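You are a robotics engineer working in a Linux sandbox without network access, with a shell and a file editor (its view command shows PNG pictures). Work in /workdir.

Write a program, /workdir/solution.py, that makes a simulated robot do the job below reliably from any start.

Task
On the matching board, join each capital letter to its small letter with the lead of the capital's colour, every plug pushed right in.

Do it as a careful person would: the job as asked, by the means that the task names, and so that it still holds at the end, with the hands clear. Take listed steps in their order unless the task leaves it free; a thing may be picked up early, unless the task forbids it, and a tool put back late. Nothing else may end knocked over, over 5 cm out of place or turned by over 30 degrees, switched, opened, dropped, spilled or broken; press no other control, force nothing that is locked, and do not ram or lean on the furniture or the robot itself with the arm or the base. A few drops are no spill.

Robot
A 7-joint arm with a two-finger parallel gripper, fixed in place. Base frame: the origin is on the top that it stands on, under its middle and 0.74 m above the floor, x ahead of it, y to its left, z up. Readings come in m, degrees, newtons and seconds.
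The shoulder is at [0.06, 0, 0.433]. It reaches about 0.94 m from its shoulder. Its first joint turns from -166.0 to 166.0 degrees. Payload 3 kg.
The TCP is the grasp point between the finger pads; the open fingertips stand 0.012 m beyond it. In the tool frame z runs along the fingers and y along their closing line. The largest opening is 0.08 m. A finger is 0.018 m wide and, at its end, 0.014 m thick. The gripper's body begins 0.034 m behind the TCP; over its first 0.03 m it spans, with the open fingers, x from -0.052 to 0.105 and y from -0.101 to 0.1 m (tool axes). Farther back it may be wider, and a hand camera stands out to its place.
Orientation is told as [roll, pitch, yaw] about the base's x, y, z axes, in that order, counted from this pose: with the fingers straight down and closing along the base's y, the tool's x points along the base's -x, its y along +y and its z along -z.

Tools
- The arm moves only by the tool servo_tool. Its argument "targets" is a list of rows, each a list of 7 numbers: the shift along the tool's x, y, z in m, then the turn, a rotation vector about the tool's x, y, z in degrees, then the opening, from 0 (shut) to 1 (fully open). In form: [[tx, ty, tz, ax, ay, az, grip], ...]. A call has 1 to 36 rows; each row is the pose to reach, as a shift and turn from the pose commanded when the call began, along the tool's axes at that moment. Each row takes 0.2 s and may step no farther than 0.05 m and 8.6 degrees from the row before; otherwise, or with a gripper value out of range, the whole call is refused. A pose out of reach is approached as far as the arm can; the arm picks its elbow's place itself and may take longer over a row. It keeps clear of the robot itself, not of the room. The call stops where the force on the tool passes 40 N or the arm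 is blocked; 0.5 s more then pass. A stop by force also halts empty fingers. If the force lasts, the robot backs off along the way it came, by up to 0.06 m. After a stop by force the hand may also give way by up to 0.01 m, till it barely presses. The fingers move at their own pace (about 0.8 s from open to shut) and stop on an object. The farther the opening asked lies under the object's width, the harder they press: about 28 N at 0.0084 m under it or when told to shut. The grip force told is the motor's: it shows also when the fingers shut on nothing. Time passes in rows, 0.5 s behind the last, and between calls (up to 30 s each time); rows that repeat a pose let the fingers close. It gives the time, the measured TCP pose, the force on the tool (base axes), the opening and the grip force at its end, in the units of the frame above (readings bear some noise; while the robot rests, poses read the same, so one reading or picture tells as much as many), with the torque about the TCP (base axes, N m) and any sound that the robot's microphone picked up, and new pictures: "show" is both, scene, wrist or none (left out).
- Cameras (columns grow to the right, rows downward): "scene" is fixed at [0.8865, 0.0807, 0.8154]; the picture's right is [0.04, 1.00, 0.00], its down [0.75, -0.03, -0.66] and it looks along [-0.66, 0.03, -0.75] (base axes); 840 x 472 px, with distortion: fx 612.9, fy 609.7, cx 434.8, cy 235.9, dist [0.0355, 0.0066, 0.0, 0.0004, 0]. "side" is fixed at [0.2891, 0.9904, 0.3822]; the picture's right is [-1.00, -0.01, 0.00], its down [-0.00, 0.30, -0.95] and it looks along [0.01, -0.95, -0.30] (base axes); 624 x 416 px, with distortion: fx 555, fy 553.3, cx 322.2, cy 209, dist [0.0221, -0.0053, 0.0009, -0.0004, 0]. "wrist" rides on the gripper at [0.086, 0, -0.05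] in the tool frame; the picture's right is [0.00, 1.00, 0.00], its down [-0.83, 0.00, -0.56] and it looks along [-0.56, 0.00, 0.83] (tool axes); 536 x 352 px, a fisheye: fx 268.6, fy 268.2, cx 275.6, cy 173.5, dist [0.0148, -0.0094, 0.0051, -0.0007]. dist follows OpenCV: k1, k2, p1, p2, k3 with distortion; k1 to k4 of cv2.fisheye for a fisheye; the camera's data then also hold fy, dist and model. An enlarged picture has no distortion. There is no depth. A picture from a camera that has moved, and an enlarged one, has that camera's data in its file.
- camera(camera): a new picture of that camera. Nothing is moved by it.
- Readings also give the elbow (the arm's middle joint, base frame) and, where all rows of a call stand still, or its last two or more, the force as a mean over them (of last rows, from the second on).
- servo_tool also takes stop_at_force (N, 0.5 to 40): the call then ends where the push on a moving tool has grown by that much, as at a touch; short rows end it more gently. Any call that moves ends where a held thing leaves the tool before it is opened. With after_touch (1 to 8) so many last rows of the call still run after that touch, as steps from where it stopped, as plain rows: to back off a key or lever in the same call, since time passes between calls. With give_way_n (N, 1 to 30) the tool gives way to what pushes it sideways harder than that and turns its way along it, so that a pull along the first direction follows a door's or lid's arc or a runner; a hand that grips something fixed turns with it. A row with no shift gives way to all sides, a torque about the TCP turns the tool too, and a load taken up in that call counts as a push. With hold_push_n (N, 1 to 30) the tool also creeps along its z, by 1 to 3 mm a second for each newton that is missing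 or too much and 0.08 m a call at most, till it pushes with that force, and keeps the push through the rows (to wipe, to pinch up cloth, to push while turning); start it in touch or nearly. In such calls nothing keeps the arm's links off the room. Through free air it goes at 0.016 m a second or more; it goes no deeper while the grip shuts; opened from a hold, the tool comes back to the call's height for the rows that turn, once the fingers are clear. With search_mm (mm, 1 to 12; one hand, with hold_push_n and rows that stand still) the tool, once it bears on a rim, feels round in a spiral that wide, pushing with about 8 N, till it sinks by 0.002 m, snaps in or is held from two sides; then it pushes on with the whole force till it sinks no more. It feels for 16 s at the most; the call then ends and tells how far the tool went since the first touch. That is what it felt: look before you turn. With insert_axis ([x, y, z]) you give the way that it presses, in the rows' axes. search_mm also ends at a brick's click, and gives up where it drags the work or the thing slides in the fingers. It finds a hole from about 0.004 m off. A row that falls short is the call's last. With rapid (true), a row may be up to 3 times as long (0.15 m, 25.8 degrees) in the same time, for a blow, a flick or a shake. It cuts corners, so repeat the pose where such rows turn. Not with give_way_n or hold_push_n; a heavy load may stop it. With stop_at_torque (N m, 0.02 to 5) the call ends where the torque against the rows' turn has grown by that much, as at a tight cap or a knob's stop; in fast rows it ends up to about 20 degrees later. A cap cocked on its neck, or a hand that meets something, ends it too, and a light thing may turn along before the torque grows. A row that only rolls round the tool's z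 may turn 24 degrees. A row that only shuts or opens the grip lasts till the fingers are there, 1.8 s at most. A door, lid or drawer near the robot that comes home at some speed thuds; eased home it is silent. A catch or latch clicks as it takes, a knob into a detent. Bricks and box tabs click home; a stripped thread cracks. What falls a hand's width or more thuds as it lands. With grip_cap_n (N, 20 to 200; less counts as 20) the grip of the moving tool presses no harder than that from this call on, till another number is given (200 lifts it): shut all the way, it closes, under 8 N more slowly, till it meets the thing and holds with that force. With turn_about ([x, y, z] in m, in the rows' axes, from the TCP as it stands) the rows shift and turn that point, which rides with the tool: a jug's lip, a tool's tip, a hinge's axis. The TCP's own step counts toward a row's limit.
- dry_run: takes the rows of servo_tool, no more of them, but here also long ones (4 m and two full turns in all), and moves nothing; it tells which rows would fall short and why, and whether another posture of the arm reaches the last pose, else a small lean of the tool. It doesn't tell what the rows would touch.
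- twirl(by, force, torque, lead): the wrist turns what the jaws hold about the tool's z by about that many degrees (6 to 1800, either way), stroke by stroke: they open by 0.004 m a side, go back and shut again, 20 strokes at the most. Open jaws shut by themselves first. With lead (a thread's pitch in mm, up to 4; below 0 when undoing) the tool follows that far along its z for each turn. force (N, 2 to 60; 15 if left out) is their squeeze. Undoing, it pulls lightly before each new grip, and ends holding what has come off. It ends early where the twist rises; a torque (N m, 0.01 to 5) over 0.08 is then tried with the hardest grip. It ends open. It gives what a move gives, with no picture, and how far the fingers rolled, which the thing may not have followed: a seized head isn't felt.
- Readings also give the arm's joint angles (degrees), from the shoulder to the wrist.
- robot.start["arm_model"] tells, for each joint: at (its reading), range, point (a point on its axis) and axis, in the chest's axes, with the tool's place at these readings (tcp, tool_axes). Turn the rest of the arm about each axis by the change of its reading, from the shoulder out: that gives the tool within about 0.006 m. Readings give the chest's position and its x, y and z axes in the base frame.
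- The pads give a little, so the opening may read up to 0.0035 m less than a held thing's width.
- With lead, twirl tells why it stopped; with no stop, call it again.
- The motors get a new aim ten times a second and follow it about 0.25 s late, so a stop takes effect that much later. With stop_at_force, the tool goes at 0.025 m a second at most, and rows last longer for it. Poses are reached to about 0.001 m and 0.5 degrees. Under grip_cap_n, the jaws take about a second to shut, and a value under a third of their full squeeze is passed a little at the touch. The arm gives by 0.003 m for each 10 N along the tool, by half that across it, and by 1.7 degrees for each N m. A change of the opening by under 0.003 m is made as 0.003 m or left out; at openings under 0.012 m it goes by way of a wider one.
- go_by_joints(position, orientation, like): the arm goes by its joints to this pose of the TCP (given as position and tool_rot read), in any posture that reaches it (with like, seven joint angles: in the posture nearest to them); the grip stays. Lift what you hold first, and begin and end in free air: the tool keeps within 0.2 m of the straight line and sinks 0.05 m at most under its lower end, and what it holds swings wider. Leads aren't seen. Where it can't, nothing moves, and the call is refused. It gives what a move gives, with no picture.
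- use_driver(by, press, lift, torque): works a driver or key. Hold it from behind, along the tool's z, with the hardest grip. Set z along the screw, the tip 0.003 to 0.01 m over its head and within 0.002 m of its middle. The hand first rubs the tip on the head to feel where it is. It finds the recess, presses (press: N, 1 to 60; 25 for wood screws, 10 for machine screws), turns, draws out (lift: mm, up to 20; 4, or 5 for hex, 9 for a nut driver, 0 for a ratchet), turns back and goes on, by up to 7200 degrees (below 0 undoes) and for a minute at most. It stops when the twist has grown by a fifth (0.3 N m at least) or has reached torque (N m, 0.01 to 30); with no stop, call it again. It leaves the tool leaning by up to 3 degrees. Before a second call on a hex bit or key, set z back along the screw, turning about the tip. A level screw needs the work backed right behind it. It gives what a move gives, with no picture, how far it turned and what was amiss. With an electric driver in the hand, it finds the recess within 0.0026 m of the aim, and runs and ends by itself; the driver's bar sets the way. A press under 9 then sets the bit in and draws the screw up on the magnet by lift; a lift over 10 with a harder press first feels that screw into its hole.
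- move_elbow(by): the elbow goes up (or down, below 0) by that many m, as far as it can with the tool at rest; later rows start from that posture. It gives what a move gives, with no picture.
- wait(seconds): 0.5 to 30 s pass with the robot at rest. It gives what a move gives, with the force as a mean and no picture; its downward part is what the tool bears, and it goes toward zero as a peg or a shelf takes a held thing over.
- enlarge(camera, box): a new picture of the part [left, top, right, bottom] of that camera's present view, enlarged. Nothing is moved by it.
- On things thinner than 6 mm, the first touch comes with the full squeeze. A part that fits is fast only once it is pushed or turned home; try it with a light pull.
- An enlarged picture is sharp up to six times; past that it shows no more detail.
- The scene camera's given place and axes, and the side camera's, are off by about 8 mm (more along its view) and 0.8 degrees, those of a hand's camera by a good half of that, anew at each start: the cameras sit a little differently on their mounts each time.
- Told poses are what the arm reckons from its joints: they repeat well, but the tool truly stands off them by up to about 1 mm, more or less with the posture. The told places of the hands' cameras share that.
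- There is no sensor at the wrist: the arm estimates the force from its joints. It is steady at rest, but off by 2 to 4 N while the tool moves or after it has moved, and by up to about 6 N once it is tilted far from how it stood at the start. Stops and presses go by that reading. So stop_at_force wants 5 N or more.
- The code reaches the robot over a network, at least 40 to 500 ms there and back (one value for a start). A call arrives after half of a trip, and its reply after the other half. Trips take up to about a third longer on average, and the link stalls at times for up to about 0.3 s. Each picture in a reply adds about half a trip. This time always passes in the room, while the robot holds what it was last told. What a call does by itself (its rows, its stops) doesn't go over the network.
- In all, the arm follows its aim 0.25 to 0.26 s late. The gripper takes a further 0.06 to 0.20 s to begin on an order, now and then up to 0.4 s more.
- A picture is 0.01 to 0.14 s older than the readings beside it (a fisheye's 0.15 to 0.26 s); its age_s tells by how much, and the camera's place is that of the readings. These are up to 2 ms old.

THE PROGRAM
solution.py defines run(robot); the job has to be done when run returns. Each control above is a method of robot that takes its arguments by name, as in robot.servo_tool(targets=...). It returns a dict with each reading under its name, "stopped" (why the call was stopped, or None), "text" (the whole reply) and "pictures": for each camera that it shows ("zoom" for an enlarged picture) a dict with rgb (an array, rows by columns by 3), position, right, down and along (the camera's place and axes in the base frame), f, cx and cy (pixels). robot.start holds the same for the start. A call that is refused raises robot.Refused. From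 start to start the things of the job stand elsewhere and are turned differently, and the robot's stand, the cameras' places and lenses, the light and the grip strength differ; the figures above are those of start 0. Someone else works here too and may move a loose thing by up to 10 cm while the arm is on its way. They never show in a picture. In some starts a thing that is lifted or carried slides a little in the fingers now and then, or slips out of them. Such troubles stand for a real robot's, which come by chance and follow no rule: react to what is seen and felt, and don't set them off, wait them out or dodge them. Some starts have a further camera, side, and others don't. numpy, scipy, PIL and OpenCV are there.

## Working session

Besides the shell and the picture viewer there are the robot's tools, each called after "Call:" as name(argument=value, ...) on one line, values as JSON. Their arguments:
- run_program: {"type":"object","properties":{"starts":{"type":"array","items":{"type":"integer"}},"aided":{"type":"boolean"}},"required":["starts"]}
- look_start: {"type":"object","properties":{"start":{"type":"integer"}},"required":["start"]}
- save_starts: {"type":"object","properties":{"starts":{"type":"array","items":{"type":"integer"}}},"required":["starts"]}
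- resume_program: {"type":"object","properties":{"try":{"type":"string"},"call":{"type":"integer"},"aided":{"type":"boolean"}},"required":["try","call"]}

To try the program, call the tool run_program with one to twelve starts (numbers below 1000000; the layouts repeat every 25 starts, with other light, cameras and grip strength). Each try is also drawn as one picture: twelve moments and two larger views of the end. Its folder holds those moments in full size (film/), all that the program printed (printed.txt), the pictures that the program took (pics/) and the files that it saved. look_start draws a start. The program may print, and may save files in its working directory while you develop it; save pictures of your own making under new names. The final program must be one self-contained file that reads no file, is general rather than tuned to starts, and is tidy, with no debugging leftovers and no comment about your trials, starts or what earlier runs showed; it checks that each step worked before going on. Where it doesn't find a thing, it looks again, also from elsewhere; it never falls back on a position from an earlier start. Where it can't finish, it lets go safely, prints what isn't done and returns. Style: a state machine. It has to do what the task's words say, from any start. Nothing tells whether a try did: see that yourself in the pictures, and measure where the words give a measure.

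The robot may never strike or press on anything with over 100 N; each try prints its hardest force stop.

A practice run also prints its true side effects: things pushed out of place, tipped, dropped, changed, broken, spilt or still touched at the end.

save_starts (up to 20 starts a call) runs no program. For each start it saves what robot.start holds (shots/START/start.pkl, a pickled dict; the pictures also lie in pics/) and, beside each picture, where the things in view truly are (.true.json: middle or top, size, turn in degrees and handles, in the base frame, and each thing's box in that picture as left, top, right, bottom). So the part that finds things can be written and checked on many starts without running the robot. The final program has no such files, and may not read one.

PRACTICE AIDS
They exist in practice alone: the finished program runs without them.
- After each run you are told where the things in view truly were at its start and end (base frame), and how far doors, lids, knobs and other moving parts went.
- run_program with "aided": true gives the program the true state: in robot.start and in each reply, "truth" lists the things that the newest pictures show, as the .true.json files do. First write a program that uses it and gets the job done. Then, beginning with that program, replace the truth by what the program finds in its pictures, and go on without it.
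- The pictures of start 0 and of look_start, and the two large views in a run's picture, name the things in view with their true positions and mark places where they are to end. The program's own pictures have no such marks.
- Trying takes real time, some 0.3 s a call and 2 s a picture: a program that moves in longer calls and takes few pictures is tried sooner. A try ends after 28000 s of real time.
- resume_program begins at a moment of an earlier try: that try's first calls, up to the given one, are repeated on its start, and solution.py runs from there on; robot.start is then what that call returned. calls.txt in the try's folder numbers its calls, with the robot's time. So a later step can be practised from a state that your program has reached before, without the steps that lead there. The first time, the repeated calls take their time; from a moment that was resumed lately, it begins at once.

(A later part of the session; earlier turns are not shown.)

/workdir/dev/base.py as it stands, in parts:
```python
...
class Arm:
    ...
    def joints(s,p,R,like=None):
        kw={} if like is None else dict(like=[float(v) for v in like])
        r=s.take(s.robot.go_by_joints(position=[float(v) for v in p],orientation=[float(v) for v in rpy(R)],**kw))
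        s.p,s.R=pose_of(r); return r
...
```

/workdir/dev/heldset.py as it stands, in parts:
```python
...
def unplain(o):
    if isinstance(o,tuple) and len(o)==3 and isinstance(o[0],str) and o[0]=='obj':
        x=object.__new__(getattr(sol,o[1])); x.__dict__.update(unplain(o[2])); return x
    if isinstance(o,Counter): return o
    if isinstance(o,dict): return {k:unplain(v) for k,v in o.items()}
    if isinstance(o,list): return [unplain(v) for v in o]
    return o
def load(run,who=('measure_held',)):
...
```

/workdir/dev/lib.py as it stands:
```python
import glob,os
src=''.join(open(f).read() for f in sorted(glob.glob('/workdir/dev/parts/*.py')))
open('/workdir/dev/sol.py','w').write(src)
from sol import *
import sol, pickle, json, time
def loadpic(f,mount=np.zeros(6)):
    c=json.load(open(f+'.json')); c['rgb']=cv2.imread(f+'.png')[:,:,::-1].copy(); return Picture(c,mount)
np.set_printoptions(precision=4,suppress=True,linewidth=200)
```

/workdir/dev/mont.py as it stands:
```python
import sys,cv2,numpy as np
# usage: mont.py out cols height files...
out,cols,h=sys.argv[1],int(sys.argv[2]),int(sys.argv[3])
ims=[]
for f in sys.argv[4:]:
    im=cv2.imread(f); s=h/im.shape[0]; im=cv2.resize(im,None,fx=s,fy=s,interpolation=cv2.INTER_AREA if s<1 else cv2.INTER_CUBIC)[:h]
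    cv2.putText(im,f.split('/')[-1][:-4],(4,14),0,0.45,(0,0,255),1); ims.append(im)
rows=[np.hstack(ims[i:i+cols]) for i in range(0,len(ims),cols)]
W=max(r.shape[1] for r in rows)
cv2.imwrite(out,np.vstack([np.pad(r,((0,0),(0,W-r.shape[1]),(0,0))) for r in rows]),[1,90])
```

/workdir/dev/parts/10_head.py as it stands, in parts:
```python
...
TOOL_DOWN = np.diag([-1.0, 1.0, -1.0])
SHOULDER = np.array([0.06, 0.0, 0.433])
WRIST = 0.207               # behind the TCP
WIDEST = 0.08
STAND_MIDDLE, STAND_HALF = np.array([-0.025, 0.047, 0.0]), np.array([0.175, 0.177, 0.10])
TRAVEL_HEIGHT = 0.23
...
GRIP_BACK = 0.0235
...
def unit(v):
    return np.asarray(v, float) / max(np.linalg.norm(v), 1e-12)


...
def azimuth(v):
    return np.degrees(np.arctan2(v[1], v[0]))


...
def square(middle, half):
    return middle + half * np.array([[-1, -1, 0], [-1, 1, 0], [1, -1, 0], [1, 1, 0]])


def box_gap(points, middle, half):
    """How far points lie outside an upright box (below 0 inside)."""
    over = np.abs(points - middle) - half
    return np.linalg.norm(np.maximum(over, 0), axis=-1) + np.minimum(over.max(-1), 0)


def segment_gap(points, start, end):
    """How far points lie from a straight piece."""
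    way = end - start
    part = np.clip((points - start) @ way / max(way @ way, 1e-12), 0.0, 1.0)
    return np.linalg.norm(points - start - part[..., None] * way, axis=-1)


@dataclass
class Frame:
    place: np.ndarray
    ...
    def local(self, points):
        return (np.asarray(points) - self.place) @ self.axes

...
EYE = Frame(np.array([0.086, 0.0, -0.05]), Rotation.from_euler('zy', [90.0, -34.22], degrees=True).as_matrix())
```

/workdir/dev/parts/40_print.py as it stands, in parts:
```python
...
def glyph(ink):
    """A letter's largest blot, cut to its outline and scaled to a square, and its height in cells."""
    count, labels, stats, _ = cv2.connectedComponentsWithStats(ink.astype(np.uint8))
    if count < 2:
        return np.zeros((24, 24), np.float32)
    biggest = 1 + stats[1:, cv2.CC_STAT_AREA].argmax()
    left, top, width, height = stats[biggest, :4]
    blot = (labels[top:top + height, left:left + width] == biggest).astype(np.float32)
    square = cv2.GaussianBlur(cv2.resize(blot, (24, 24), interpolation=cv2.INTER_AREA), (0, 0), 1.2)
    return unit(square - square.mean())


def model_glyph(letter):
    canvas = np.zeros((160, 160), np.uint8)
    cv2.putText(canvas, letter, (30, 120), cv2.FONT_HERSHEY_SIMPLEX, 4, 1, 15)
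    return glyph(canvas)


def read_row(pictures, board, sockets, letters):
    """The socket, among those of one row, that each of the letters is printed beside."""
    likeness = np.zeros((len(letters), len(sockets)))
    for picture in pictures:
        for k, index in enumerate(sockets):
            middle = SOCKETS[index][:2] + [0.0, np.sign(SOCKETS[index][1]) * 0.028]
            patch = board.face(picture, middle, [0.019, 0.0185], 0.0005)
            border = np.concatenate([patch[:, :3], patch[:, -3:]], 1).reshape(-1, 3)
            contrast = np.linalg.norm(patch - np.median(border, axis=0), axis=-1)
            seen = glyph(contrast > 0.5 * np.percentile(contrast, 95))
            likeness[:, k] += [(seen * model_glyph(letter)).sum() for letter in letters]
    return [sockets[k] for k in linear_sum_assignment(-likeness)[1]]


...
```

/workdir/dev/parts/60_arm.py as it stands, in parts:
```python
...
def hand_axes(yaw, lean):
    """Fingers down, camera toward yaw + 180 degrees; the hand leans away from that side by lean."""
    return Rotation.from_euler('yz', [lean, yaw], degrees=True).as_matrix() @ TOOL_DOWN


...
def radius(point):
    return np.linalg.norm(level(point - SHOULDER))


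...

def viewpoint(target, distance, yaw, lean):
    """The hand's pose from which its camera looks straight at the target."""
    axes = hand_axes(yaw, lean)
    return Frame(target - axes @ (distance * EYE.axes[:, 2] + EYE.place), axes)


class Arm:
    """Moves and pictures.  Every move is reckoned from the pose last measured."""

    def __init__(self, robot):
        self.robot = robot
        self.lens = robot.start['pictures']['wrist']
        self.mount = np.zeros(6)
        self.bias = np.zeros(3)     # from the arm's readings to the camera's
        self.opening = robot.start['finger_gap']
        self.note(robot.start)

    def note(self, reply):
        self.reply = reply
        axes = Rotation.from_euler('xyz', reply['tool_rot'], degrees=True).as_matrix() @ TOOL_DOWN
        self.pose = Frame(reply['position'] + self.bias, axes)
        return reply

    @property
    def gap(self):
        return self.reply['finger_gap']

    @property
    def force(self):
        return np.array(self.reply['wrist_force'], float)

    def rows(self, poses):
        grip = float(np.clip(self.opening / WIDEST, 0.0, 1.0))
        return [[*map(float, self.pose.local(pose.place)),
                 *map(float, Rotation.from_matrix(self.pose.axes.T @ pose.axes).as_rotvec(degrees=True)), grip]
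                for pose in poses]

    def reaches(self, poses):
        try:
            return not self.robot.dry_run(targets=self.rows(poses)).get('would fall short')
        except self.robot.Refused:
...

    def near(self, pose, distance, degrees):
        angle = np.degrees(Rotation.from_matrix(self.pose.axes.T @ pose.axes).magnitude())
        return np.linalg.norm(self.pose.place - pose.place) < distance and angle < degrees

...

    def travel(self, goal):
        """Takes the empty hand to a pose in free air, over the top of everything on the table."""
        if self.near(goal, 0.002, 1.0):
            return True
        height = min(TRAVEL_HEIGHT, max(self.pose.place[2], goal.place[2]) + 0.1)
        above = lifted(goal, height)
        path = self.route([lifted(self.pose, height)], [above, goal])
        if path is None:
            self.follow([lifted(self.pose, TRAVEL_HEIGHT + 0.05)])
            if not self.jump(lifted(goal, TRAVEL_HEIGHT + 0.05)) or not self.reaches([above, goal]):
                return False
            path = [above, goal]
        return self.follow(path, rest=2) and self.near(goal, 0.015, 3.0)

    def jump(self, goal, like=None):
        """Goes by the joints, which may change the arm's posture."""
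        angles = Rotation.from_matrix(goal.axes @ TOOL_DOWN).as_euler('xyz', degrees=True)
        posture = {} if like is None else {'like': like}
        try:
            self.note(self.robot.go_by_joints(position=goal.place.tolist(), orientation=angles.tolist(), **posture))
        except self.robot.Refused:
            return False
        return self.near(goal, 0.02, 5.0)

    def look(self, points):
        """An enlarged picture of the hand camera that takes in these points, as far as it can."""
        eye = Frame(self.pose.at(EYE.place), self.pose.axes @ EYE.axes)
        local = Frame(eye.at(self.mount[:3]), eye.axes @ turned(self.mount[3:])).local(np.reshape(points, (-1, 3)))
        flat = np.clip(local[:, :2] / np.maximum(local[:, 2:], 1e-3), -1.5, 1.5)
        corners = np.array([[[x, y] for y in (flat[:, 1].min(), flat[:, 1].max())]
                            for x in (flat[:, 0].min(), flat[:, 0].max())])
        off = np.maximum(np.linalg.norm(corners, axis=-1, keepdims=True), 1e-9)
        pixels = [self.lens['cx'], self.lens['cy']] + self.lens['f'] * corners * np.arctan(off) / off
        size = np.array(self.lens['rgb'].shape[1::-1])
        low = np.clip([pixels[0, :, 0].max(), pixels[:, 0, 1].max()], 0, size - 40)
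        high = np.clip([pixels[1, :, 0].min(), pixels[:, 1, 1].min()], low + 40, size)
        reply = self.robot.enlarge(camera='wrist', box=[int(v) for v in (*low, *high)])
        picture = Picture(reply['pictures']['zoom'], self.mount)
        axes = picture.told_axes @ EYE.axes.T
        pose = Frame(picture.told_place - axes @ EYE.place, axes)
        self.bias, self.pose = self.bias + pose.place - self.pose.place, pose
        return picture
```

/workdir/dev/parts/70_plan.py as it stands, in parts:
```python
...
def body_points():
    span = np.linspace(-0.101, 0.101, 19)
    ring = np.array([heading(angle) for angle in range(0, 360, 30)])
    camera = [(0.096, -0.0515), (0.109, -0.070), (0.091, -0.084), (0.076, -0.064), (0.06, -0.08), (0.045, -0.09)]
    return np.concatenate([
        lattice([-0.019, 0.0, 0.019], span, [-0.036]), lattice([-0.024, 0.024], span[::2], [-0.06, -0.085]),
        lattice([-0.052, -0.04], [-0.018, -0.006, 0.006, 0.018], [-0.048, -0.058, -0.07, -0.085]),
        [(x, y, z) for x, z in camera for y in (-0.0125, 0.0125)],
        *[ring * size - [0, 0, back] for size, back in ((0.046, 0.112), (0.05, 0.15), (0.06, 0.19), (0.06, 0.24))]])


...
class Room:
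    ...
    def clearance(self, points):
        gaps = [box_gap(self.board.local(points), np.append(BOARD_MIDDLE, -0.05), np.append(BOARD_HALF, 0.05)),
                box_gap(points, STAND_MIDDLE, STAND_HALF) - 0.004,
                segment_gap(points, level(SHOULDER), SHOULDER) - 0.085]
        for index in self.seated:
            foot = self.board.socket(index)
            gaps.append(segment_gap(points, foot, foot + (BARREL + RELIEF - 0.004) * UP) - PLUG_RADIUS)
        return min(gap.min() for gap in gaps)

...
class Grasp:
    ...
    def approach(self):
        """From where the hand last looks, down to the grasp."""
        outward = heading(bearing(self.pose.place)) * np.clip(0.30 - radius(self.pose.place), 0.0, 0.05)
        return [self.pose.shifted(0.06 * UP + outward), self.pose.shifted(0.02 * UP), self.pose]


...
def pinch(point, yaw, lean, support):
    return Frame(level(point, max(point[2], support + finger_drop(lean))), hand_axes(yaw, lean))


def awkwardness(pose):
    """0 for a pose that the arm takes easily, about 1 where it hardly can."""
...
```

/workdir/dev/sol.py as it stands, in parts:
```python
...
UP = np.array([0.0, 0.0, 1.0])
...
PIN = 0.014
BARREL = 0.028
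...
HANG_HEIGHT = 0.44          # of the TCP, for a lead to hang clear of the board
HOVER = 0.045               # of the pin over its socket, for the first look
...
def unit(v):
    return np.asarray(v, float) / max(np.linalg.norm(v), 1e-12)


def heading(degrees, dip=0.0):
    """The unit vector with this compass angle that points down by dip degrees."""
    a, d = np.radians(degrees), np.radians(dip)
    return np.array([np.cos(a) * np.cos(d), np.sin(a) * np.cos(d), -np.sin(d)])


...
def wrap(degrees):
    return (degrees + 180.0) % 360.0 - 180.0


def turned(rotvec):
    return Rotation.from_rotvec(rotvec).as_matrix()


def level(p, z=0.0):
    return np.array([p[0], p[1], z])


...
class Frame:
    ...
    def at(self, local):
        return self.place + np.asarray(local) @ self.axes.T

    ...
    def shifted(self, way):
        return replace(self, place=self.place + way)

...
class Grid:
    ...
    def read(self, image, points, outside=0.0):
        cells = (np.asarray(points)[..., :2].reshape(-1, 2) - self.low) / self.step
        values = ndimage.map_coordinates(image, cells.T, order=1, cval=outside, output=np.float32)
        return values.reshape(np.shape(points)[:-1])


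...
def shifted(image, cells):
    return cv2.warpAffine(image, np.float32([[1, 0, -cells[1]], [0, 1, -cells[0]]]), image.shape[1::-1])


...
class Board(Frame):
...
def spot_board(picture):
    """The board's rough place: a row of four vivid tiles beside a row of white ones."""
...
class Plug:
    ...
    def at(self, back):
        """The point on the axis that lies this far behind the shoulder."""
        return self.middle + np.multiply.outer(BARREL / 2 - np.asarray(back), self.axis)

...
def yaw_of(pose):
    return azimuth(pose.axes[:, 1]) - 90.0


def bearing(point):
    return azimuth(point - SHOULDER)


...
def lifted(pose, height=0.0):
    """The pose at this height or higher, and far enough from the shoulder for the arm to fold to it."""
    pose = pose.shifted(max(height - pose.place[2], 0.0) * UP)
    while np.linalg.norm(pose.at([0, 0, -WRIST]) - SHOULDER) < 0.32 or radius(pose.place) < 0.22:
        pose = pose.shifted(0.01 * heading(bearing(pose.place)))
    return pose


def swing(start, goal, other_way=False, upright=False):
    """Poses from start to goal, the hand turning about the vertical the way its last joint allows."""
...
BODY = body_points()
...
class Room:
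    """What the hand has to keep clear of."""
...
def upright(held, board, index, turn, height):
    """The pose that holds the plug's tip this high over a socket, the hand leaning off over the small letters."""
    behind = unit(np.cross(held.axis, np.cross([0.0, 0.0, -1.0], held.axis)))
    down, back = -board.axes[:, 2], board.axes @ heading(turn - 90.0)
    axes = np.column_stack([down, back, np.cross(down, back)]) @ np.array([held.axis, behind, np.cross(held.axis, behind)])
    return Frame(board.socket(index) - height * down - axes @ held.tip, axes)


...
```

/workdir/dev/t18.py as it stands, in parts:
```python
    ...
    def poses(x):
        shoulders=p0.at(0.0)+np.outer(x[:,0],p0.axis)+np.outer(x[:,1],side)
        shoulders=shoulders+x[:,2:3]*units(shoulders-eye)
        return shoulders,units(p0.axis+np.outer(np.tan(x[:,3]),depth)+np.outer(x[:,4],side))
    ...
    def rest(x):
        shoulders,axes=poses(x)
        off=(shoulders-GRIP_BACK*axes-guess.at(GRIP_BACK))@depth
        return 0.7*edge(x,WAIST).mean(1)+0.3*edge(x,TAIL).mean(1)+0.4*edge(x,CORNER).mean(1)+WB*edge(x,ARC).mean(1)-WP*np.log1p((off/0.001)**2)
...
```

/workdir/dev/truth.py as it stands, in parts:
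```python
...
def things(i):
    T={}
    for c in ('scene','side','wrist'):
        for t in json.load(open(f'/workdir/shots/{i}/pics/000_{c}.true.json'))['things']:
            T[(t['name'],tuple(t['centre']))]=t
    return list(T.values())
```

```bash
cd /workdir/dev; cat > parts/55_joints.py <<'EOF'

# ----------------------------------------------------------------------------- postures

class Joints:
    """The arm's chain of joints, for telling ahead which postures a path will take it through."""

    def __init__(self, start):
        model = start['arm_model']
        chest = Frame(np.array(start['chest position']), np.array(start['chest axes']).T)
        self.zero = np.radians(model['at'])
        self.low, self.high = np.radians(model['range']).T
        self.points, self.axes = chest.at(model['point']), np.array(model['axis']) @ chest.axes.T
        self.tool = Frame(chest.at(model['tcp']), chest.axes @ np.array(model['tool_axes']).T)

    def chain(self, angles):
        """The tool's pose, and a point on each joint's axis with that axis."""
        turn, shift, points, axes = np.eye(3), np.zeros(3), np.zeros((7, 3)), np.zeros((7, 3))
        for k, own in enumerate(turned(self.axes * (angles - self.zero)[:, None])):
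            points[k], axes[k] = turn @ self.points[k] + shift, turn @ self.axes[k]
            turn = turn @ own
            shift = points[k] - turn @ self.points[k]
        return Frame(turn @ self.tool.place + shift, turn @ self.tool.axes), points, axes

    def rates(self, angles):
        """The tool's pose, and how it and the elbow's height change with each joint."""
        tool, points, axes = self.chain(angles)
        rise = np.cross(axes, points[3] - points)[:, 2] * (np.arange(7) < 3)
        return tool, np.vstack([np.cross(axes, tool.place - points).T, 0.3 * axes.T]), rise

    def solve(self, angles, pose):
        """The posture for a pose close by, with the least motion of the joints; or None."""
        for _ in range(8):
            tool, rates, _ = self.rates(angles)
            error = np.append(pose.place - tool.place, 0.3 * Rotation.from_matrix(pose.axes @ tool.axes.T).as_rotvec())
            if np.linalg.norm(error) < 0.001:
                return angles
            for _ in range(2):
                step = rates.T @ np.linalg.solve(rates @ rates.T + 1e-4 * np.eye(6), error)
                rates = rates * ((angles + step > self.low) & (angles + step < self.high))
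            angles = np.clip(angles + step, self.low, self.high)
        return None

    def elbow_up(self, angles):
        """The posture that comes of raising the elbow as far as it goes, with the tool at rest."""
        pose, before = self.chain(angles)[0], None
        for _ in range(60):
            _, rates, rise = self.rates(angles)
            way = np.linalg.svd(rates)[2][-1]
            way = way * np.sign(way @ rise)
            if before is not None and way @ before < 0 or self.margin(angles + 0.07 * way) < 0.0:
                break
            moved = self.solve(angles + 0.07 * way, pose)
            if moved is None:
                break
            angles, before = moved, way
        return angles

    def margin(self, angles):
        return np.degrees(np.minimum(angles - self.low, self.high - angles).min())

    def forearm(self, angles):
        """Middles of balls of LINK_RADIUS that take in the forearm and the wrist."""
        _, points, axes = self.chain(angles)
        wrist = points[5] + np.outer([-0.085, 0.0, 0.085], axes[5])
        return np.concatenate([wrist, wrist - 0.12 * axes[4], [points[5] - 0.25 * axes[4]]])
EOF
cat > t20.py <<'EOF'
from heldset import *
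S=pickle.load(open('../shots/0/start.pkl','rb')); J=Joints(S)
L=pickle.load(open('../runs/011_start0/log.pkl','rb'))
def dense(poses,step=0.05,deg=10):
    out=[]
    for a,b in zip(poses,poses[1:]):
        R=Rotation.from_matrix([a.axes,b.axes]); n=int(max(np.linalg.norm(a.place-b.place)/step,np.degrees((R[0].inv()*R[1]).magnitude())/deg))+1
        out+=[Frame(a.place+t*(b.place-a.place),Slerp([0,1],R)(t).as_matrix()) for t in np.arange(1,n+1)/n]
    return out
e=[x for x in L if x['who']=='state' and x['n']==41][0]; job=unplain(pickle.loads(e['job']))
d=[x for x in L if x['who']=='down'][0]; pose=Frame(*d['pose']).shifted(0.025*UP)
q=J.solve(np.radians([27.4, 50.7, 10.0, 103.6, 48.2, 56.6, 33.1]),pose); print(np.degrees(q))
hover=upright(job['held'],job['room'].board,job['socket'],0,HOVER); way=heading(136); after=[]
for distance, height in ((0.3, HANG_HEIGHT), (0.29, 0.3), (0.18, 0.245), (0.08, 0.18)):
    place = level(hover.place + distance * way, height)
    yaw = wrap(yaw_of(hover) - bearing(place) - 180.0)
    p = Frame(place, turned(-np.radians(max(yaw - 10.0, 0.0)) * UP) @ hover.axes)
    after.append(lifted(p.shifted(unit(level(p.axes[:, 0])) * 0.07 * min(distance / 0.29, 1.0))))
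before=[lifted(pose, 0.2), lifted(pose, HANG_HEIGHT)]
path=[pose,*before,*swing(before[-1],after[0]),*after[1:],hover]
t=time.time()
for p in dense(path)[::1]:
    q=J.solve(q,p)
    if q is None: print('fail',p.place); break
    print(p.place.round(2),round(yaw_of(p)),np.degrees(q).round(0),round(J.margin(q)))
print(time.time()-t)
EOF
python3 t20.py | awk 'NR%3==1'
```

```text
[27.3471 56.0922  9.9284 99.6656 48.0047 56.2067 31.6425]
[0.44 0.42 0.16] -36 [ 27.  39.  10. 109.  47.  62.  37.] 60
[0.44 0.42 0.3 ] -36 [ 26.  24.  10. 112.  46.  72.  46.] 62
[0.44 0.42 0.44] -36 [ 24.  12.  10. 107.  44.  84.  56.] 63
[0.41 0.43 0.44] -15 [ 28.  15.  12. 100.  30.  91.  49.] 70
[0.39 0.43 0.44] 6 [31. 14. 15. 98. 18. 93. 38.] 76
[0.36 0.44 0.44] 27 [ 35.  11.  18. 102.   8.  90.  25.] 72
[0.33 0.44 0.44] 48 [ 37.   4.  21. 110.   1.  82.  10.] 64
[0.31 0.45 0.44] 69 [ 38.  -3.  23. 119.   1.  71.  -8.] 55
[0.28 0.45 0.44] -270 [ 40.  -9.  22. 127.   6.  61. -30.] 47
[0.25 0.46 0.44] -249 [ 44. -13.  20. 133.  15.  54. -56.] 41
[0.23 0.46 0.44] -228 [ 49. -14.  15. 134.  26.  55. -82.] 40
[0.2  0.47 0.44] -207 [  52.  -11.   12.  131.   33.   64. -105.] 43
[0.17 0.47 0.44] -186 [  54.   -4.   10.  123.   34.   78. -123.] 51
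[0.16 0.47 0.39] -172 [  55.    4.   10.  121.   33.   82. -136.] 53
[0.18 0.44 0.28] -172 [  54.   12.    9.  128.   33.   70. -145.] 46
[0.23 0.36 0.22] -172 [  49.   14.    4.  135.   30.   66. -156.] 39
[0.28 0.29 0.15] -172 [  43.   22.   -1.  137.   26.   59. -167.] 37
```

```bash
cd /workdir/dev; python3 - <<'EOF'
s=open('parts/60_arm.py').read()
a=s.index('def viewpoint'); b=s.index('    def near(self')
s=s[:a]+'''def viewpoint(target, distance, yaw, lean):
    """The hand's pose from which its camera looks straight at the target."""
    axes = hand_axes(yaw, lean)
    return Frame(target - axes @ (distance * EYE.axes[:, 2] + EYE.place), axes)


class Path:
    """Straight moves through some poses, measured in steps of at most this length and this turn."""

    def __init__(self, poses, length, degrees):
        turns = Rotation.from_matrix([pose.axes for pose in poses])
        self.places = np.array([pose.place for pose in poses])
        steps = np.maximum(np.linalg.norm(np.diff(self.places, axis=0), axis=1) / length,
                           np.degrees((turns[:-1].inv() * turns[1:]).magnitude()) / degrees)
        self.marks = np.concatenate([[0.0], np.cumsum(steps + 1e-6)])
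        self.turns, self.steps = Slerp(self.marks, turns), self.marks[-1]

    def at(self, steps):
        steps = np.minimum(steps, self.steps)
        places = np.column_stack([np.interp(steps, self.marks, self.places[:, k]) for k in range(3)])
        return [Frame(*pose) for pose in zip(places, self.turns(steps).as_matrix())]


class Arm:
    """Moves and pictures.  Every move is reckoned from the pose last measured."""

    def __init__(self, robot):
        self.robot = robot
        self.joints = Joints(robot.start)
        self.lens = robot.start['pictures']['wrist']
        self.mount = np.zeros(6)
        self.bias = np.zeros(3)     # from the arm's readings to the camera's
        self.opening = robot.start['finger_gap']
        self.note(robot.start)

    def note(self, reply):
        self.reply = reply
        axes = Rotation.from_euler('xyz', reply['tool_rot'], degrees=True).as_matrix() @ TOOL_DOWN
        self.pose = Frame(reply['position'] + self.bias, axes)
        self.angles = np.radians(reply['joint angles'])
        return reply

    @property
    def gap(self):
        return self.reply['finger_gap']

    def rows(self, poses):
        grip = float(np.clip(self.opening / WIDEST, 0.0, 1.0))
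        return [[*map(float, self.pose.local(pose.place)),
                 *map(float, Rotation.from_matrix(self.pose.axes.T @ pose.axes).as_rotvec(degrees=True)), grip]
                for pose in poses]

    def ease(self, *legs):
        """How easily the arm would go these ways, raising its elbow before each: 1 with room to spare, 0 not at all."""
        angles, pose, ease = self.angles, self.pose, 1.0
        for leg in filter(None, legs):
            angles, path = self.joints.elbow_up(angles), Path([pose, *leg], 0.1, 20.0)
            for pose in path.at(np.union1d(np.arange(1.0, path.steps), path.marks[1:])):
                angles = self.joints.solve(angles, pose)
                if angles is None:
                    return 0.0
                ease = min(ease, 0.1 + self.joints.margin(angles) / 10.0, self.joints.clearance(angles) / 0.015)
        return max(ease, 0.0)

    def route(self, before, after, allowed=lambda path: True):
        """The easiest way through the poses before, round to the first of those after, and its ease with the rest."""
        best = None, 0.0
        for other_way, upright in product((False, True), repeat=2):
            path = [*before, *swing(before[-1], after[0], other_way, upright)]
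            ease = self.ease(path, after[1:]) * (0.6 if other_way else 1.0) if allowed(path) else 0.0
            if ease > best[1]:
                best = path, ease
            if ease > 0.6:
                break
        return best

    def raise_elbow(self):
        if np.abs(self.joints.elbow_up(self.angles) - self.angles).max() > 0.15:
            self.note(self.robot.move_elbow(by=0.4))

    def take(self, path, step=0.04):
        """Goes a way from route.  False if the arm doesn't get there."""
        self.raise_elbow()
        if not self.follow(path, step) or not self.near(path[-1], 0.015, 3.0):
            return False
        self.raise_elbow()
        return True

    def follow(self, poses, step=0.04, rest=1, **guard):
        """Goes through the poses, starting and ending each call gently.  False if it was stopped on the way."""
        path = Path([self.pose, *poses], step, 7.5)
        calls = int(np.ceil(path.steps / 22))
        count = int(np.ceil(path.steps / calls))
        paces = np.ones(count) if count < 4 else np.concatenate([[0.35, 0.7], np.ones(count - 2), [0.7, 0.35]])
        for call in range(calls):
            parts = np.append(np.cumsum(paces) / paces.sum(), np.ones(rest if call == calls - 1 else 0))
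            poses = path.at((call + parts) * path.steps / calls)
            if self.note(self.robot.servo_tool(targets=self.rows(poses), **guard))['stopped']:
                return False
            if not self.near(poses[-1], 0.02, 4.0):
                return False
        return True

'''+s[b:]
a=s.index('    def travel(self'); b=s.index('    def look(self')
s=s[:a]+'''    def travel(self, goal):
        """Takes the empty hand to a pose in free air, over the top of everything on the table."""
        if self.near(goal, 0.002, 1.0):
            return True
        height = min(TRAVEL_HEIGHT, max(self.pose.place[2], goal.place[2]) + 0.1)
        after = [lifted(goal, height), goal]
        path, _ = self.route([lifted(self.pose, height)], after)
        if path is None and self.unwind():
            path, _ = self.route([self.pose], after)
        if path is None:
            return False
        self.raise_elbow()
        return self.follow([*path, goal], rest=2)

    def unwind(self):
        """Goes by the joints to a plain posture, with the fingers down."""
        self.follow([lifted(self.pose, TRAVEL_HEIGHT + 0.1)])
        ahead = float(np.clip(bearing(self.pose.place), -70.0, 70.0))
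        place = level(SHOULDER, 0.35) + 0.42 * heading(ahead)
        try:
            self.note(self.robot.go_by_joints(position=place.tolist(), orientation=[0.0, 0.0, ahead],
                                              like=[ahead, -10.0, 0.0, 140.0, 0.0, 50.0, 0.0]))
        except self.robot.Refused:
            return False
        return True

'''+s[b:]
open('parts/60_arm.py','w').write(s)
s=open('parts/55_joints.py').read()
a=s.index('    def forearm')
s=s[:a]+'''    def clearance(self, angles):
        """How far the forearm and the wrist are from the board's height and from the robot's own foot."""
        _, points, axes = self.chain(angles)
        wrist = points[5] + np.outer([-0.08, 0.0, 0.08], axes[5])
        balls = np.concatenate([wrist, wrist - 0.12 * axes[4]])
        return min(balls[:, 2].min() - 0.015, stand_gap(balls).min()) - LINK_RADIUS
'''
s=s.replace("the board's height and from the robot's own foot","the things on the table and from the robot's own foot")
open('parts/55_joints.py','w').write(s)
s=open('parts/10_head.py').read()
s=s.replace("WIDEST = 0.08\n","LINK_RADIUS = 0.05\nWIDEST = 0.08\n")
s=s.replace("@dataclass\nclass Frame","""def stand_gap(points):
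    \"\"\"How far points lie from the robot's base plate and the column on it.\"\"\"
    return np.minimum(box_gap(points, STAND_MIDDLE, STAND_HALF) - 0.004, segment_gap(points, level(SHOULDER), SHOULDER) - 0.085)


@dataclass
class Frame""")
s=s.replace("    return np.asarray(v, float) / max(np.linalg.norm(v), 1e-12)","    return np.asarray(v, float) / np.maximum(np.linalg.norm(v, axis=-1, keepdims=True), 1e-12)")
open('parts/10_head.py','w').write(s)
s=open('parts/40_print.py').read()
s=s.replace("    square = cv2.GaussianBlur(cv2.resize(blot, (24, 24), interpolation=cv2.INTER_AREA), (0, 0), 1.2)\n    return unit(square - square.mean())","    scaled = cv2.GaussianBlur(cv2.resize(blot, (24, 24), interpolation=cv2.INTER_AREA), (0, 0), 1.2).ravel()\n    return unit(scaled - scaled.mean())")
s=s.replace("return np.zeros((24, 24), np.float32)","return np.zeros(24 * 24)").replace("cut to its outline and scaled to a square, and its height in cells.","cut to its outline and scaled to a square, as a unit vector.")
s=s.replace("[(seen * model_glyph(letter)).sum() for letter in letters]","[seen @ model_glyph(letter) for letter in letters]")
open('parts/40_print.py','w').write(s)
s=open('parts/70_plan.py').read()
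s=s.replace("""                box_gap(points, STAND_MIDDLE, STAND_HALF) - 0.004,
                segment_gap(points, level(SHOULDER), SHOULDER) - 0.085]""","                stand_gap(points)]")
s=s.replace("    camera = [(0.096, -0.0515), (0.109, -0.070), (0.091, -0.084), (0.076, -0.064), (0.06, -0.08), (0.045, -0.09)]\n","    corners = [(0.091, -0.084), (0.109, -0.070), (0.096, -0.0515), (0.076, -0.064), (0.06, -0.08), (0.045, -0.09)]\n    camera = np.concatenate([np.linspace(*side, 5, endpoint=False) for side in zip(corners, corners[1:])])\n")
open('parts/70_plan.py','w').write(s)
EOF
cat truth.py; cat > t21.py <<'EOF'
from heldset import *
from truth import things
class R: pass
def mkarm(i):
    r=R(); r.start=pickle.load(open('../shots/%d/start.pkl'%i,'rb')); return Arm(r)
def sim(arm,*legs):
    q,pose=arm.angles,arm.pose; m=99;c=1
    for leg in filter(None,legs):
        q=arm.joints.elbow_up(q); path=Path([pose,*leg],0.1,20)
        for pose in path.at(np.union1d(np.arange(1.0, path.steps), path.marks[1:])):
            q=arm.joints.solve(q,pose); m=min(m,arm.joints.margin(q))
    return q,pose,m
if __name__=='__main__':
  for i in range(25):
    T=things(i); arm=mkarm(i); out=[]
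    for t in T:
        if 'plug' not in t['name']: continue
        ax=heading(t['yaw']-90); p=Plug(0,np.array(t['centre'])-0.002*ax,ax)
        g=Grasp(pinch(p.at(GRIP_BACK),azimuth(ax)+180,50,0),0,0,p,False)
        path,e=arm.route([lifted(arm.pose,0.17)],[lifted(g.approach[0],0.17),*g.approach])
        if path: q,_,m=sim(arm,path,g.approach); out.append('%s%.1f/%.1f(%d,%d)'%(t['name'][0],e,awkwardness(g.pose),np.degrees(q[4]),np.degrees(q[5])))
        else: out.append('%s--/%.1f[r%.2f d%d]'%(t['name'][0],awkwardness(g.pose),radius(p.middle),wrap(azimuth(ax)-bearing(p.middle))))
    print(i,*out)
EOF
python3 t21.py
```

```text
import json
def things(i):
    T={}
    for c in ('scene','side','wrist'):
        for t in json.load(open(f'/workdir/shots/{i}/pics/000_{c}.true.json'))['things']:
            T[(t['name'],tuple(t['centre']))]=t
    return list(T.values())
0 p--/0.8[r0.25 d-27] p--/1.0[r0.23 d-21] y1.0/0.0(-121,55) y1.0/0.1(-124,58) g1.0/0.0(-68,52) g1.0/0.0(-67,50) b1.0/0.0(55,56) b1.0/0.0(57,58)
1 p1.0/1.0(-151,73) p0.7/1.1(-157,77) y1.0/0.0(-107,51) y1.0/0.0(-108,52) g1.0/0.0(-92,48) g1.0/0.0(-94,49) b1.0/0.4(15,81) b1.0/0.5(19,82)
2 p1.0/0.0(-51,41) p0.8/0.4(-105,57) y1.0/0.5(-133,62) y1.0/0.8(-144,67) g1.0/0.0(-90,48) g1.0/0.0(-90,48) b1.0/0.1(16,76) b1.0/0.3(20,78)
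3 p--/1.2[r0.18 d-47] p--/1.7[r0.16 d-36] y1.0/0.7(-142,67) y1.0/0.9(-149,72) g1.0/0.6(-139,58) g1.0/0.8(-143,60) b1.0/0.0(70,50) b1.0/0.0(70,52)
4 p--/0.7[r0.22 d-34] p--/1.4[r0.17 d-35] y1.0/0.0(-116,60) y0.6/0.4(-125,68) g1.0/0.0(-79,47) g1.0/0.0(-78,46) b1.0/0.0(40,65) b1.0/0.0(43,65)
5 p0.7/0.2(-84,44) p0.5/0.9(-86,44) y1.0/0.2(-123,64) y0.4/0.5(-129,70) g1.0/0.0(-75,49) g1.0/0.0(-74,48) b1.0/0.0(76,48) b1.0/0.0(74,47)
6 p0.5/1.1(157,51) p0.6/1.0(154,50) y1.0/0.6(-126,38) y1.0/0.5(-124,40) g1.0/0.0(-91,41) g1.0/0.0(-97,40) b1.0/0.0(7,35) b1.0/0.0(15,36)
7 p--/0.9[r0.20 d-47] p--/1.5[r0.17 d-40] y1.0/0.0(-120,59) y1.0/0.1(-123,63) g1.0/0.2(-126,57) g1.0/0.3(-129,60) b1.0/0.1(30,72) b1.0/0.3(33,73)
8 p--/1.2[r0.58 d-7] p--/1.2[r0.58 d-5] y1.0/0.8(-136,36) y1.0/0.9(-140,38) g1.0/1.0(-145,37) g1.0/1.1(-151,37) b1.0/0.0(11,53) b1.0/0.0(16,54)
9 p0.6/1.2(-158,29) p0.3/1.2(-160,29) y0.6/1.2(-159,22) y0.5/1.2(-160,23) g1.0/0.8(-108,24) g1.0/0.8(-116,27) b1.0/0.0(-13,42) b1.0/0.0(-4,42)
10 p1.0/0.6(-136,50) p1.0/0.8(-142,52) y1.0/0.0(-90,42) y1.0/0.0(-101,42) g1.0/1.2(-154,30) g0.3/1.2(-162,29) b1.0/0.0(21,43) b1.0/0.0(29,45)
11 p--/1.0[r0.25 d-21] p--/1.2[r0.23 d-13] y1.0/0.0(-111,54) y1.0/0.0(-114,57) g1.0/0.0(-119,54) g1.0/0.2(-125,56) b1.0/0.0(46,57) b1.0/0.0(49,59)
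12 p1.0/0.3(-128,66) p0.6/0.5(-131,71) y1.0/0.0(-103,51) y1.0/0.0(-104,51) g1.0/0.0(-105,49) g1.0/0.0(-109,51) b1.0/0.4(12,82) b1.0/0.5(17,83)
13 p1.0/0.9(-148,75) p0.5/1.1(-154,80) y0.6/0.7(-95,48) y--/1.5[r0.14 d-70] g1.0/0.5(-134,59) g1.0/0.6(-136,62) b1.0/0.0(45,63) b1.0/0.0(45,64)
14 p1.0/0.3(-102,53) p--/0.9[r0.18 d-60] y1.0/0.0(-90,47) y1.0/0.0(-91,46) g1.0/0.0(-76,47) g1.0/0.0(-78,47) b1.0/0.0(45,60) b1.0/0.0(47,61)
15 p0.8/1.0(-152,78) p0.4/1.1(-159,82) y1.0/0.0(-105,53) y1.0/0.0(-106,55) g1.0/0.0(-54,53) g1.0/0.0(-56,51) b1.0/0.0(19,72) b1.0/0.0(24,73)
16 p1.0/0.7(-84,42) p--/1.3[r0.14 d-80] y1.0/0.2(-126,65) y0.9/0.5(-132,71) g1.0/0.0(-89,48) g1.0/0.0(-90,49) b1.0/0.5(22,80) b1.0/0.6(26,81)
17 p0.6/0.8(-91,46) p--/1.3[r0.14 d-80] y1.0/0.0(-99,51) y1.0/0.0(40,41) g1.0/0.0(-85,48) g1.0/0.0(-85,46) b1.0/0.0(53,55) b1.0/0.0(56,57)
18 p--/1.1[r0.24 d-15] p1.0/0.5(-92,47) y1.0/0.0(-84,46) y1.0/0.1(-86,45) g1.0/0.0(-83,47) g1.0/0.0(-82,46) b1.0/0.0(62,54) b1.0/0.0(62,55)
19 p--/1.3[r0.56 d1] p--/1.3[r0.56 d3] y1.0/1.0(-144,37) y1.0/1.0(-146,39) g1.0/0.0(-82,47) g1.0/0.0(-84,48) b1.0/0.1(3,34) b0.6/0.1(14,34)
20 p1.0/0.6(-70,35) p0.1/1.2(-68,32) y1.0/0.0(-95,48) y1.0/0.0(-95,48) g1.0/0.0(-95,48) g1.0/0.0(-98,48) b1.0/0.0(61,53) b1.0/0.0(63,54)
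21 p0.6/1.1(154,36) p0.6/1.1(152,34) y1.0/0.5(-122,39) y1.0/0.5(-125,41) g1.0/0.0(-86,43) g1.0/0.0(-89,44) b1.0/0.1(8,34) b1.0/0.0(19,35)
22 p0.4/1.1(159,41) p0.6/1.0(151,40) y0.1/1.2(-163,28) y--/1.3[r0.65 d-4] g1.0/0.9(-136,31) g1.0/0.9(-138,34) b0.6/0.0(1,42) b0.5/0.0(10,42)
23 p1.0/0.1(-108,58) p0.2/0.6(-106,58) y1.0/0.3(-127,63) y1.0/0.5(-132,69) g1.0/0.0(-85,47) g1.0/0.0(-85,46) b1.0/0.0(38,67) b1.0/0.2(42,69)
24 p0.2/0.4(-116,64) p--/1.0[r0.19 d-45] y1.0/0.0(-81,46) y1.0/0.0(-71,44) g1.0/0.0(-80,46) g1.0/0.0(-80,45) b1.0/0.0(63,52) b1.0/0.0(65,54)
```

```bash
cd /workdir/dev; cat > t22.py <<'EOF'
from t21 import *
EXTRA={}
import glob
for f in glob.glob('../runs/008_start*/log.pkl'): pass
def board_of(i):
    b=[t for t in things(i) if 'board' in t['name']]
    if b:
        B=Board(level(b[0]['centre'],0.04),turned(np.radians(b[0]['yaw'])*UP)); return B.shifted(-0.002*B.axes[:,1])
    return spot_board(loadpic('../shots/%d/pics/000_scene'%i))
def held_at(a):
    ax=np.array([np.cos(np.radians(a)),0,np.sin(np.radians(a))]); return Plug(0,np.array([-0.0071,0,0.006])+(GRIP_BACK-BARREL/2)*ax,ax)
if __name__=='__main__':
  for i in range(25):
    B=board_of(i); arm=mkarm(i)
    if B is None: print(i,'none'); continue
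    room=Room(B,np.array([[-.2,-.5],[.55,.65]])); out=[]
    for k in range(8):
        s=''
        for turn in (-30,-15,0,15,30):
            h=held_at(48); hover=upright(h,B,k,turn,HOVER); home=upright(h,B,k,turn,-PIN)
            c=room.clearance(home.at(BODY))
            path,e=arm.route([lifted(arm.pose,0.3)],[lifted(hover,0.25),hover,home])
            s+=('x' if c<0.0015 else '-' if not path else '%d'%min(9,e*10))
        out.append(s)
    print('%2d'%i,B.place[:2].round(2),'%3d'%azimuth(B.axes[:,0]),'rel %d'%(azimuth(B.axes[:,0])+90-bearing(B.place)),*out)
EOF
python3 t22.py
```

```text
 0 [0.33 0.16]  98 rel 157 9x9xx xx9xx xx9xx xx9x9 99999 99999 99999 99999
 1 [0.29 0.19]  89 rel 139 5x5xx xx5xx xx6xx xx8x9 67999 68999 89999 99999
 2 [0.3  0.15]  85 rel 142 5x5xx xx6xx xx6xx xx8x9 65789 56899 78999 99999
 3 [0.25 0.22]  78 rel 118 xx6xx xx7xx xx9xx xx9x9 66699 88999 99999 99999
 4 [0.31 0.25]  92 rel 138 6x8xx xx6xx xx6xx xx6x7 99999 89999 79999 78999
 5 [0.24 0.21] 104 rel 145 5x5xx xx6xx xx5xx xx9x9 55566 66666 99999 99999
 6 [ 0.3 -0.2]  92 rel 222 9x2xx xx6xx xx6xx xx9x6 99211 99631 99963 99966
 7 [0.25 0.24]  81 rel 118 5x5xx xx5xx xx5xx xx9x9 55555 55555 78888 99966
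 8 [ 0.29 -0.15] 101 rel 225 9x2xx xx6xx xx6xx xx9x5 94211 99642 99666 99966
 9 [ 0.29 -0.25]  80 rel 217 9x3xx xx6xx xx9xx xx9x6 99443 99631 99963 99993
10 [ 0.29 -0.21]  86 rel 218 9x5xx xx6xx xx9xx xx9x5 99621 99651 99964 99996
11 [0.23 0.22]  75 rel 112 xx4xx xx4xx xx5xx xx9x9 55555 44655 57777 99999
12 [0.27 0.23]  66 rel 108 xx5xx xx5xx xx5xx xx6x7 55565 55666 67778 67899
13 [0.29 0.22] 118 rel 163 9x9xx xx9xx xx9xx xx9x9 99999 99999 99999 99999
14 [0.3  0.23] 111 rel 157 9x9xx xx9xx xx9xx xx6x8 99999 99999 99999 78999
15 [0.27 0.22]  89 rel 134 5x7xx xx9xx xx9xx xx9x9 79999 99999 99999 99999
16 [0.24 0.25] 105 rel 140 5x5xx xx6xx xx9xx xx9x9 55569 88899 99999 99999
17 [0.28 0.21] 114 rel 161 8x9xx xx8xx xx6xx xx6x6 99999 99999 78999 67899
18 [0.3  0.27]  64 rel 106 4x5xx xx6xx xx9xx xx9x9 55557 66899 99999 99999
19 [ 0.27 -0.16]  86 rel 213 9x6xx xx6xx xx9xx xx9x5 99641 99662 99964 99996
20 [0.25 0.23] 102 rel 140 5x4xx xx5xx xx5xx xx5x5 44556 55555 55554 65555
21 [ 0.28 -0.16]  77 rel 202 9x6xx xx9xx xx9xx xx9x9 99652 99965 99996 99999
22 [ 0.29 -0.22]  75 rel 209 9x6xx xx6xx xx0xx xx9x6 99641 99963 99966 99996
23 [0.27 0.24]  78 rel 118 6x5xx xx5xx xx6xx xx6x5 66667 65556 65557 67667
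24 [0.29 0.25] 108 rel 150 9x9xx xx9xx xx9xx xx9x9 99999 99999 99999 99999
```

```bash
cd /workdir/dev; grep -n -B7 -A3 "release" ../runs/011_start0/printed.txt | grep -v "^--" | cut -c1-170 | sed -n 12,70p; python3 - <<'EOF'
from heldset import *
D=load('011_start0',('release',)); print([(e['n'],e['file'][-12:]) for e in D])
import os; os.system('python3 mont.py ../v/a.jpg 5 300 '+' '.join(e['file'] for e in D))
EOF
```

```text
159-#476 t675 align green>C
160-     held True a49.8 side2.9 tip[18.7  1.6 36.8] gap 0.011 []
161-     held True a49.8 side2.9 tip[18.6  1.7 36.6] gap 0.011 []
162-#482 t679 push green>C
163-     #486 STOP stopped in row 11: the force on the tool changed b [0.3139, 0.193, 0.0785] F [-1.1, -1.3, -1.6]
164-     #487 STOP stopped in row 13: the force on the tool changed b [0.3219, 0.1953, 0.0676] F [-1.4, -0.8, -1.5]
165-     push misses 0 turn 0 tip [ 0.0007 -0.0085 -0.0128] [20.1, 34.3, 9.2, 137.8, 11.2, 46.8, -173.4]
166:#487 t688 release green>C
167-#492 t695 choose green>C
168-#492 t695 seek pink>A
169-     near (p [ 0.2388 -0.1431  0.0063] az-58 dip-2.9) (p [ 0.2737 -0.1211  0.0054] az-57 dip0.9) (y [ 0.3707 -0.2075  0.005 ] az-78 dip4.3) (y [ 0.3301 -0.2143  0.004
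234-#895 t996 carry pink>A
235-#901 t1020 align pink>A
236-     held True a50.2 side1.2 tip[18.8  0.7 37.4] gap 0.011 []
237-     held True a50.2 side0.8 tip[18.6  0.5 37.2] gap 0.011 []
238-#907 t1024 push pink>A
239-     #912 STOP stopped in row 8: the force on the tool changed by [0.3351, 0.0634, 0.0762] F [-0.2, -1.9, 2.4]
240-     push misses 0 turn 0 tip [ 0.0004 -0.0017 -0.0047] [124.7, -55.8, -127.4, 140.5, -52.7, 66.0, -139.8]
241:#912 t1032 release pink>A
242-#917 t1039 choose pink>A
243-#917 t1039 seek yellow>B
244-     near (p [ 0.5085 -0.0975  0.0032] az-41 dip2.3) (y [ 0.3308 -0.2132  0.0063] az-81 dip-3.7) (y [ 0.3714 -0.2065  0.0051] az-81 dip0.3)
458-#1583 t2068 push pink>a
459-     #1587 STOP stopped in row 8: the force on the tool changed by [0.3731, 0.1365, 0.0767] F [-1.7, -1.9, -1.6]
460-     held True a50.1 side0.4 tip[16.5  0.4 33.6] gap 0.011 []
461-     push misses 2 turn 0 tip [ 0.0001 -0.0021  0.0115] [-31.5, 46.3, 44.4, 133.7, -31.4, 59.2, -146.4]
462-#1589 t2075 push pink>a
463-     #1594 STOP stopped in row 11: the force on the tool changed b [0.3701, 0.1353, 0.0649] F [-1.2, 0.6, 0.1]
464-     push misses 2 turn 0 tip [ 0.0001  0.0013 -0.0122] [-29.6, 49.4, 41.5, 132.4, -33.7, 57.3, -146.0]
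465:#1594 t2085 release pink>a
466-#1599 t2091 choose pink>a
467-#1599 t2091 seek blue>d
468-     near (g [0.2545 0.3454 0.0082] az158 dip14.9) (b [0.172  0.5    0.0057] az123 dip-0.4)
[(348, '388_zoom.png'), (491, '538_zoom.png'), (916, '971_zoom.png'), (1598, '666_zoom.png')]
```

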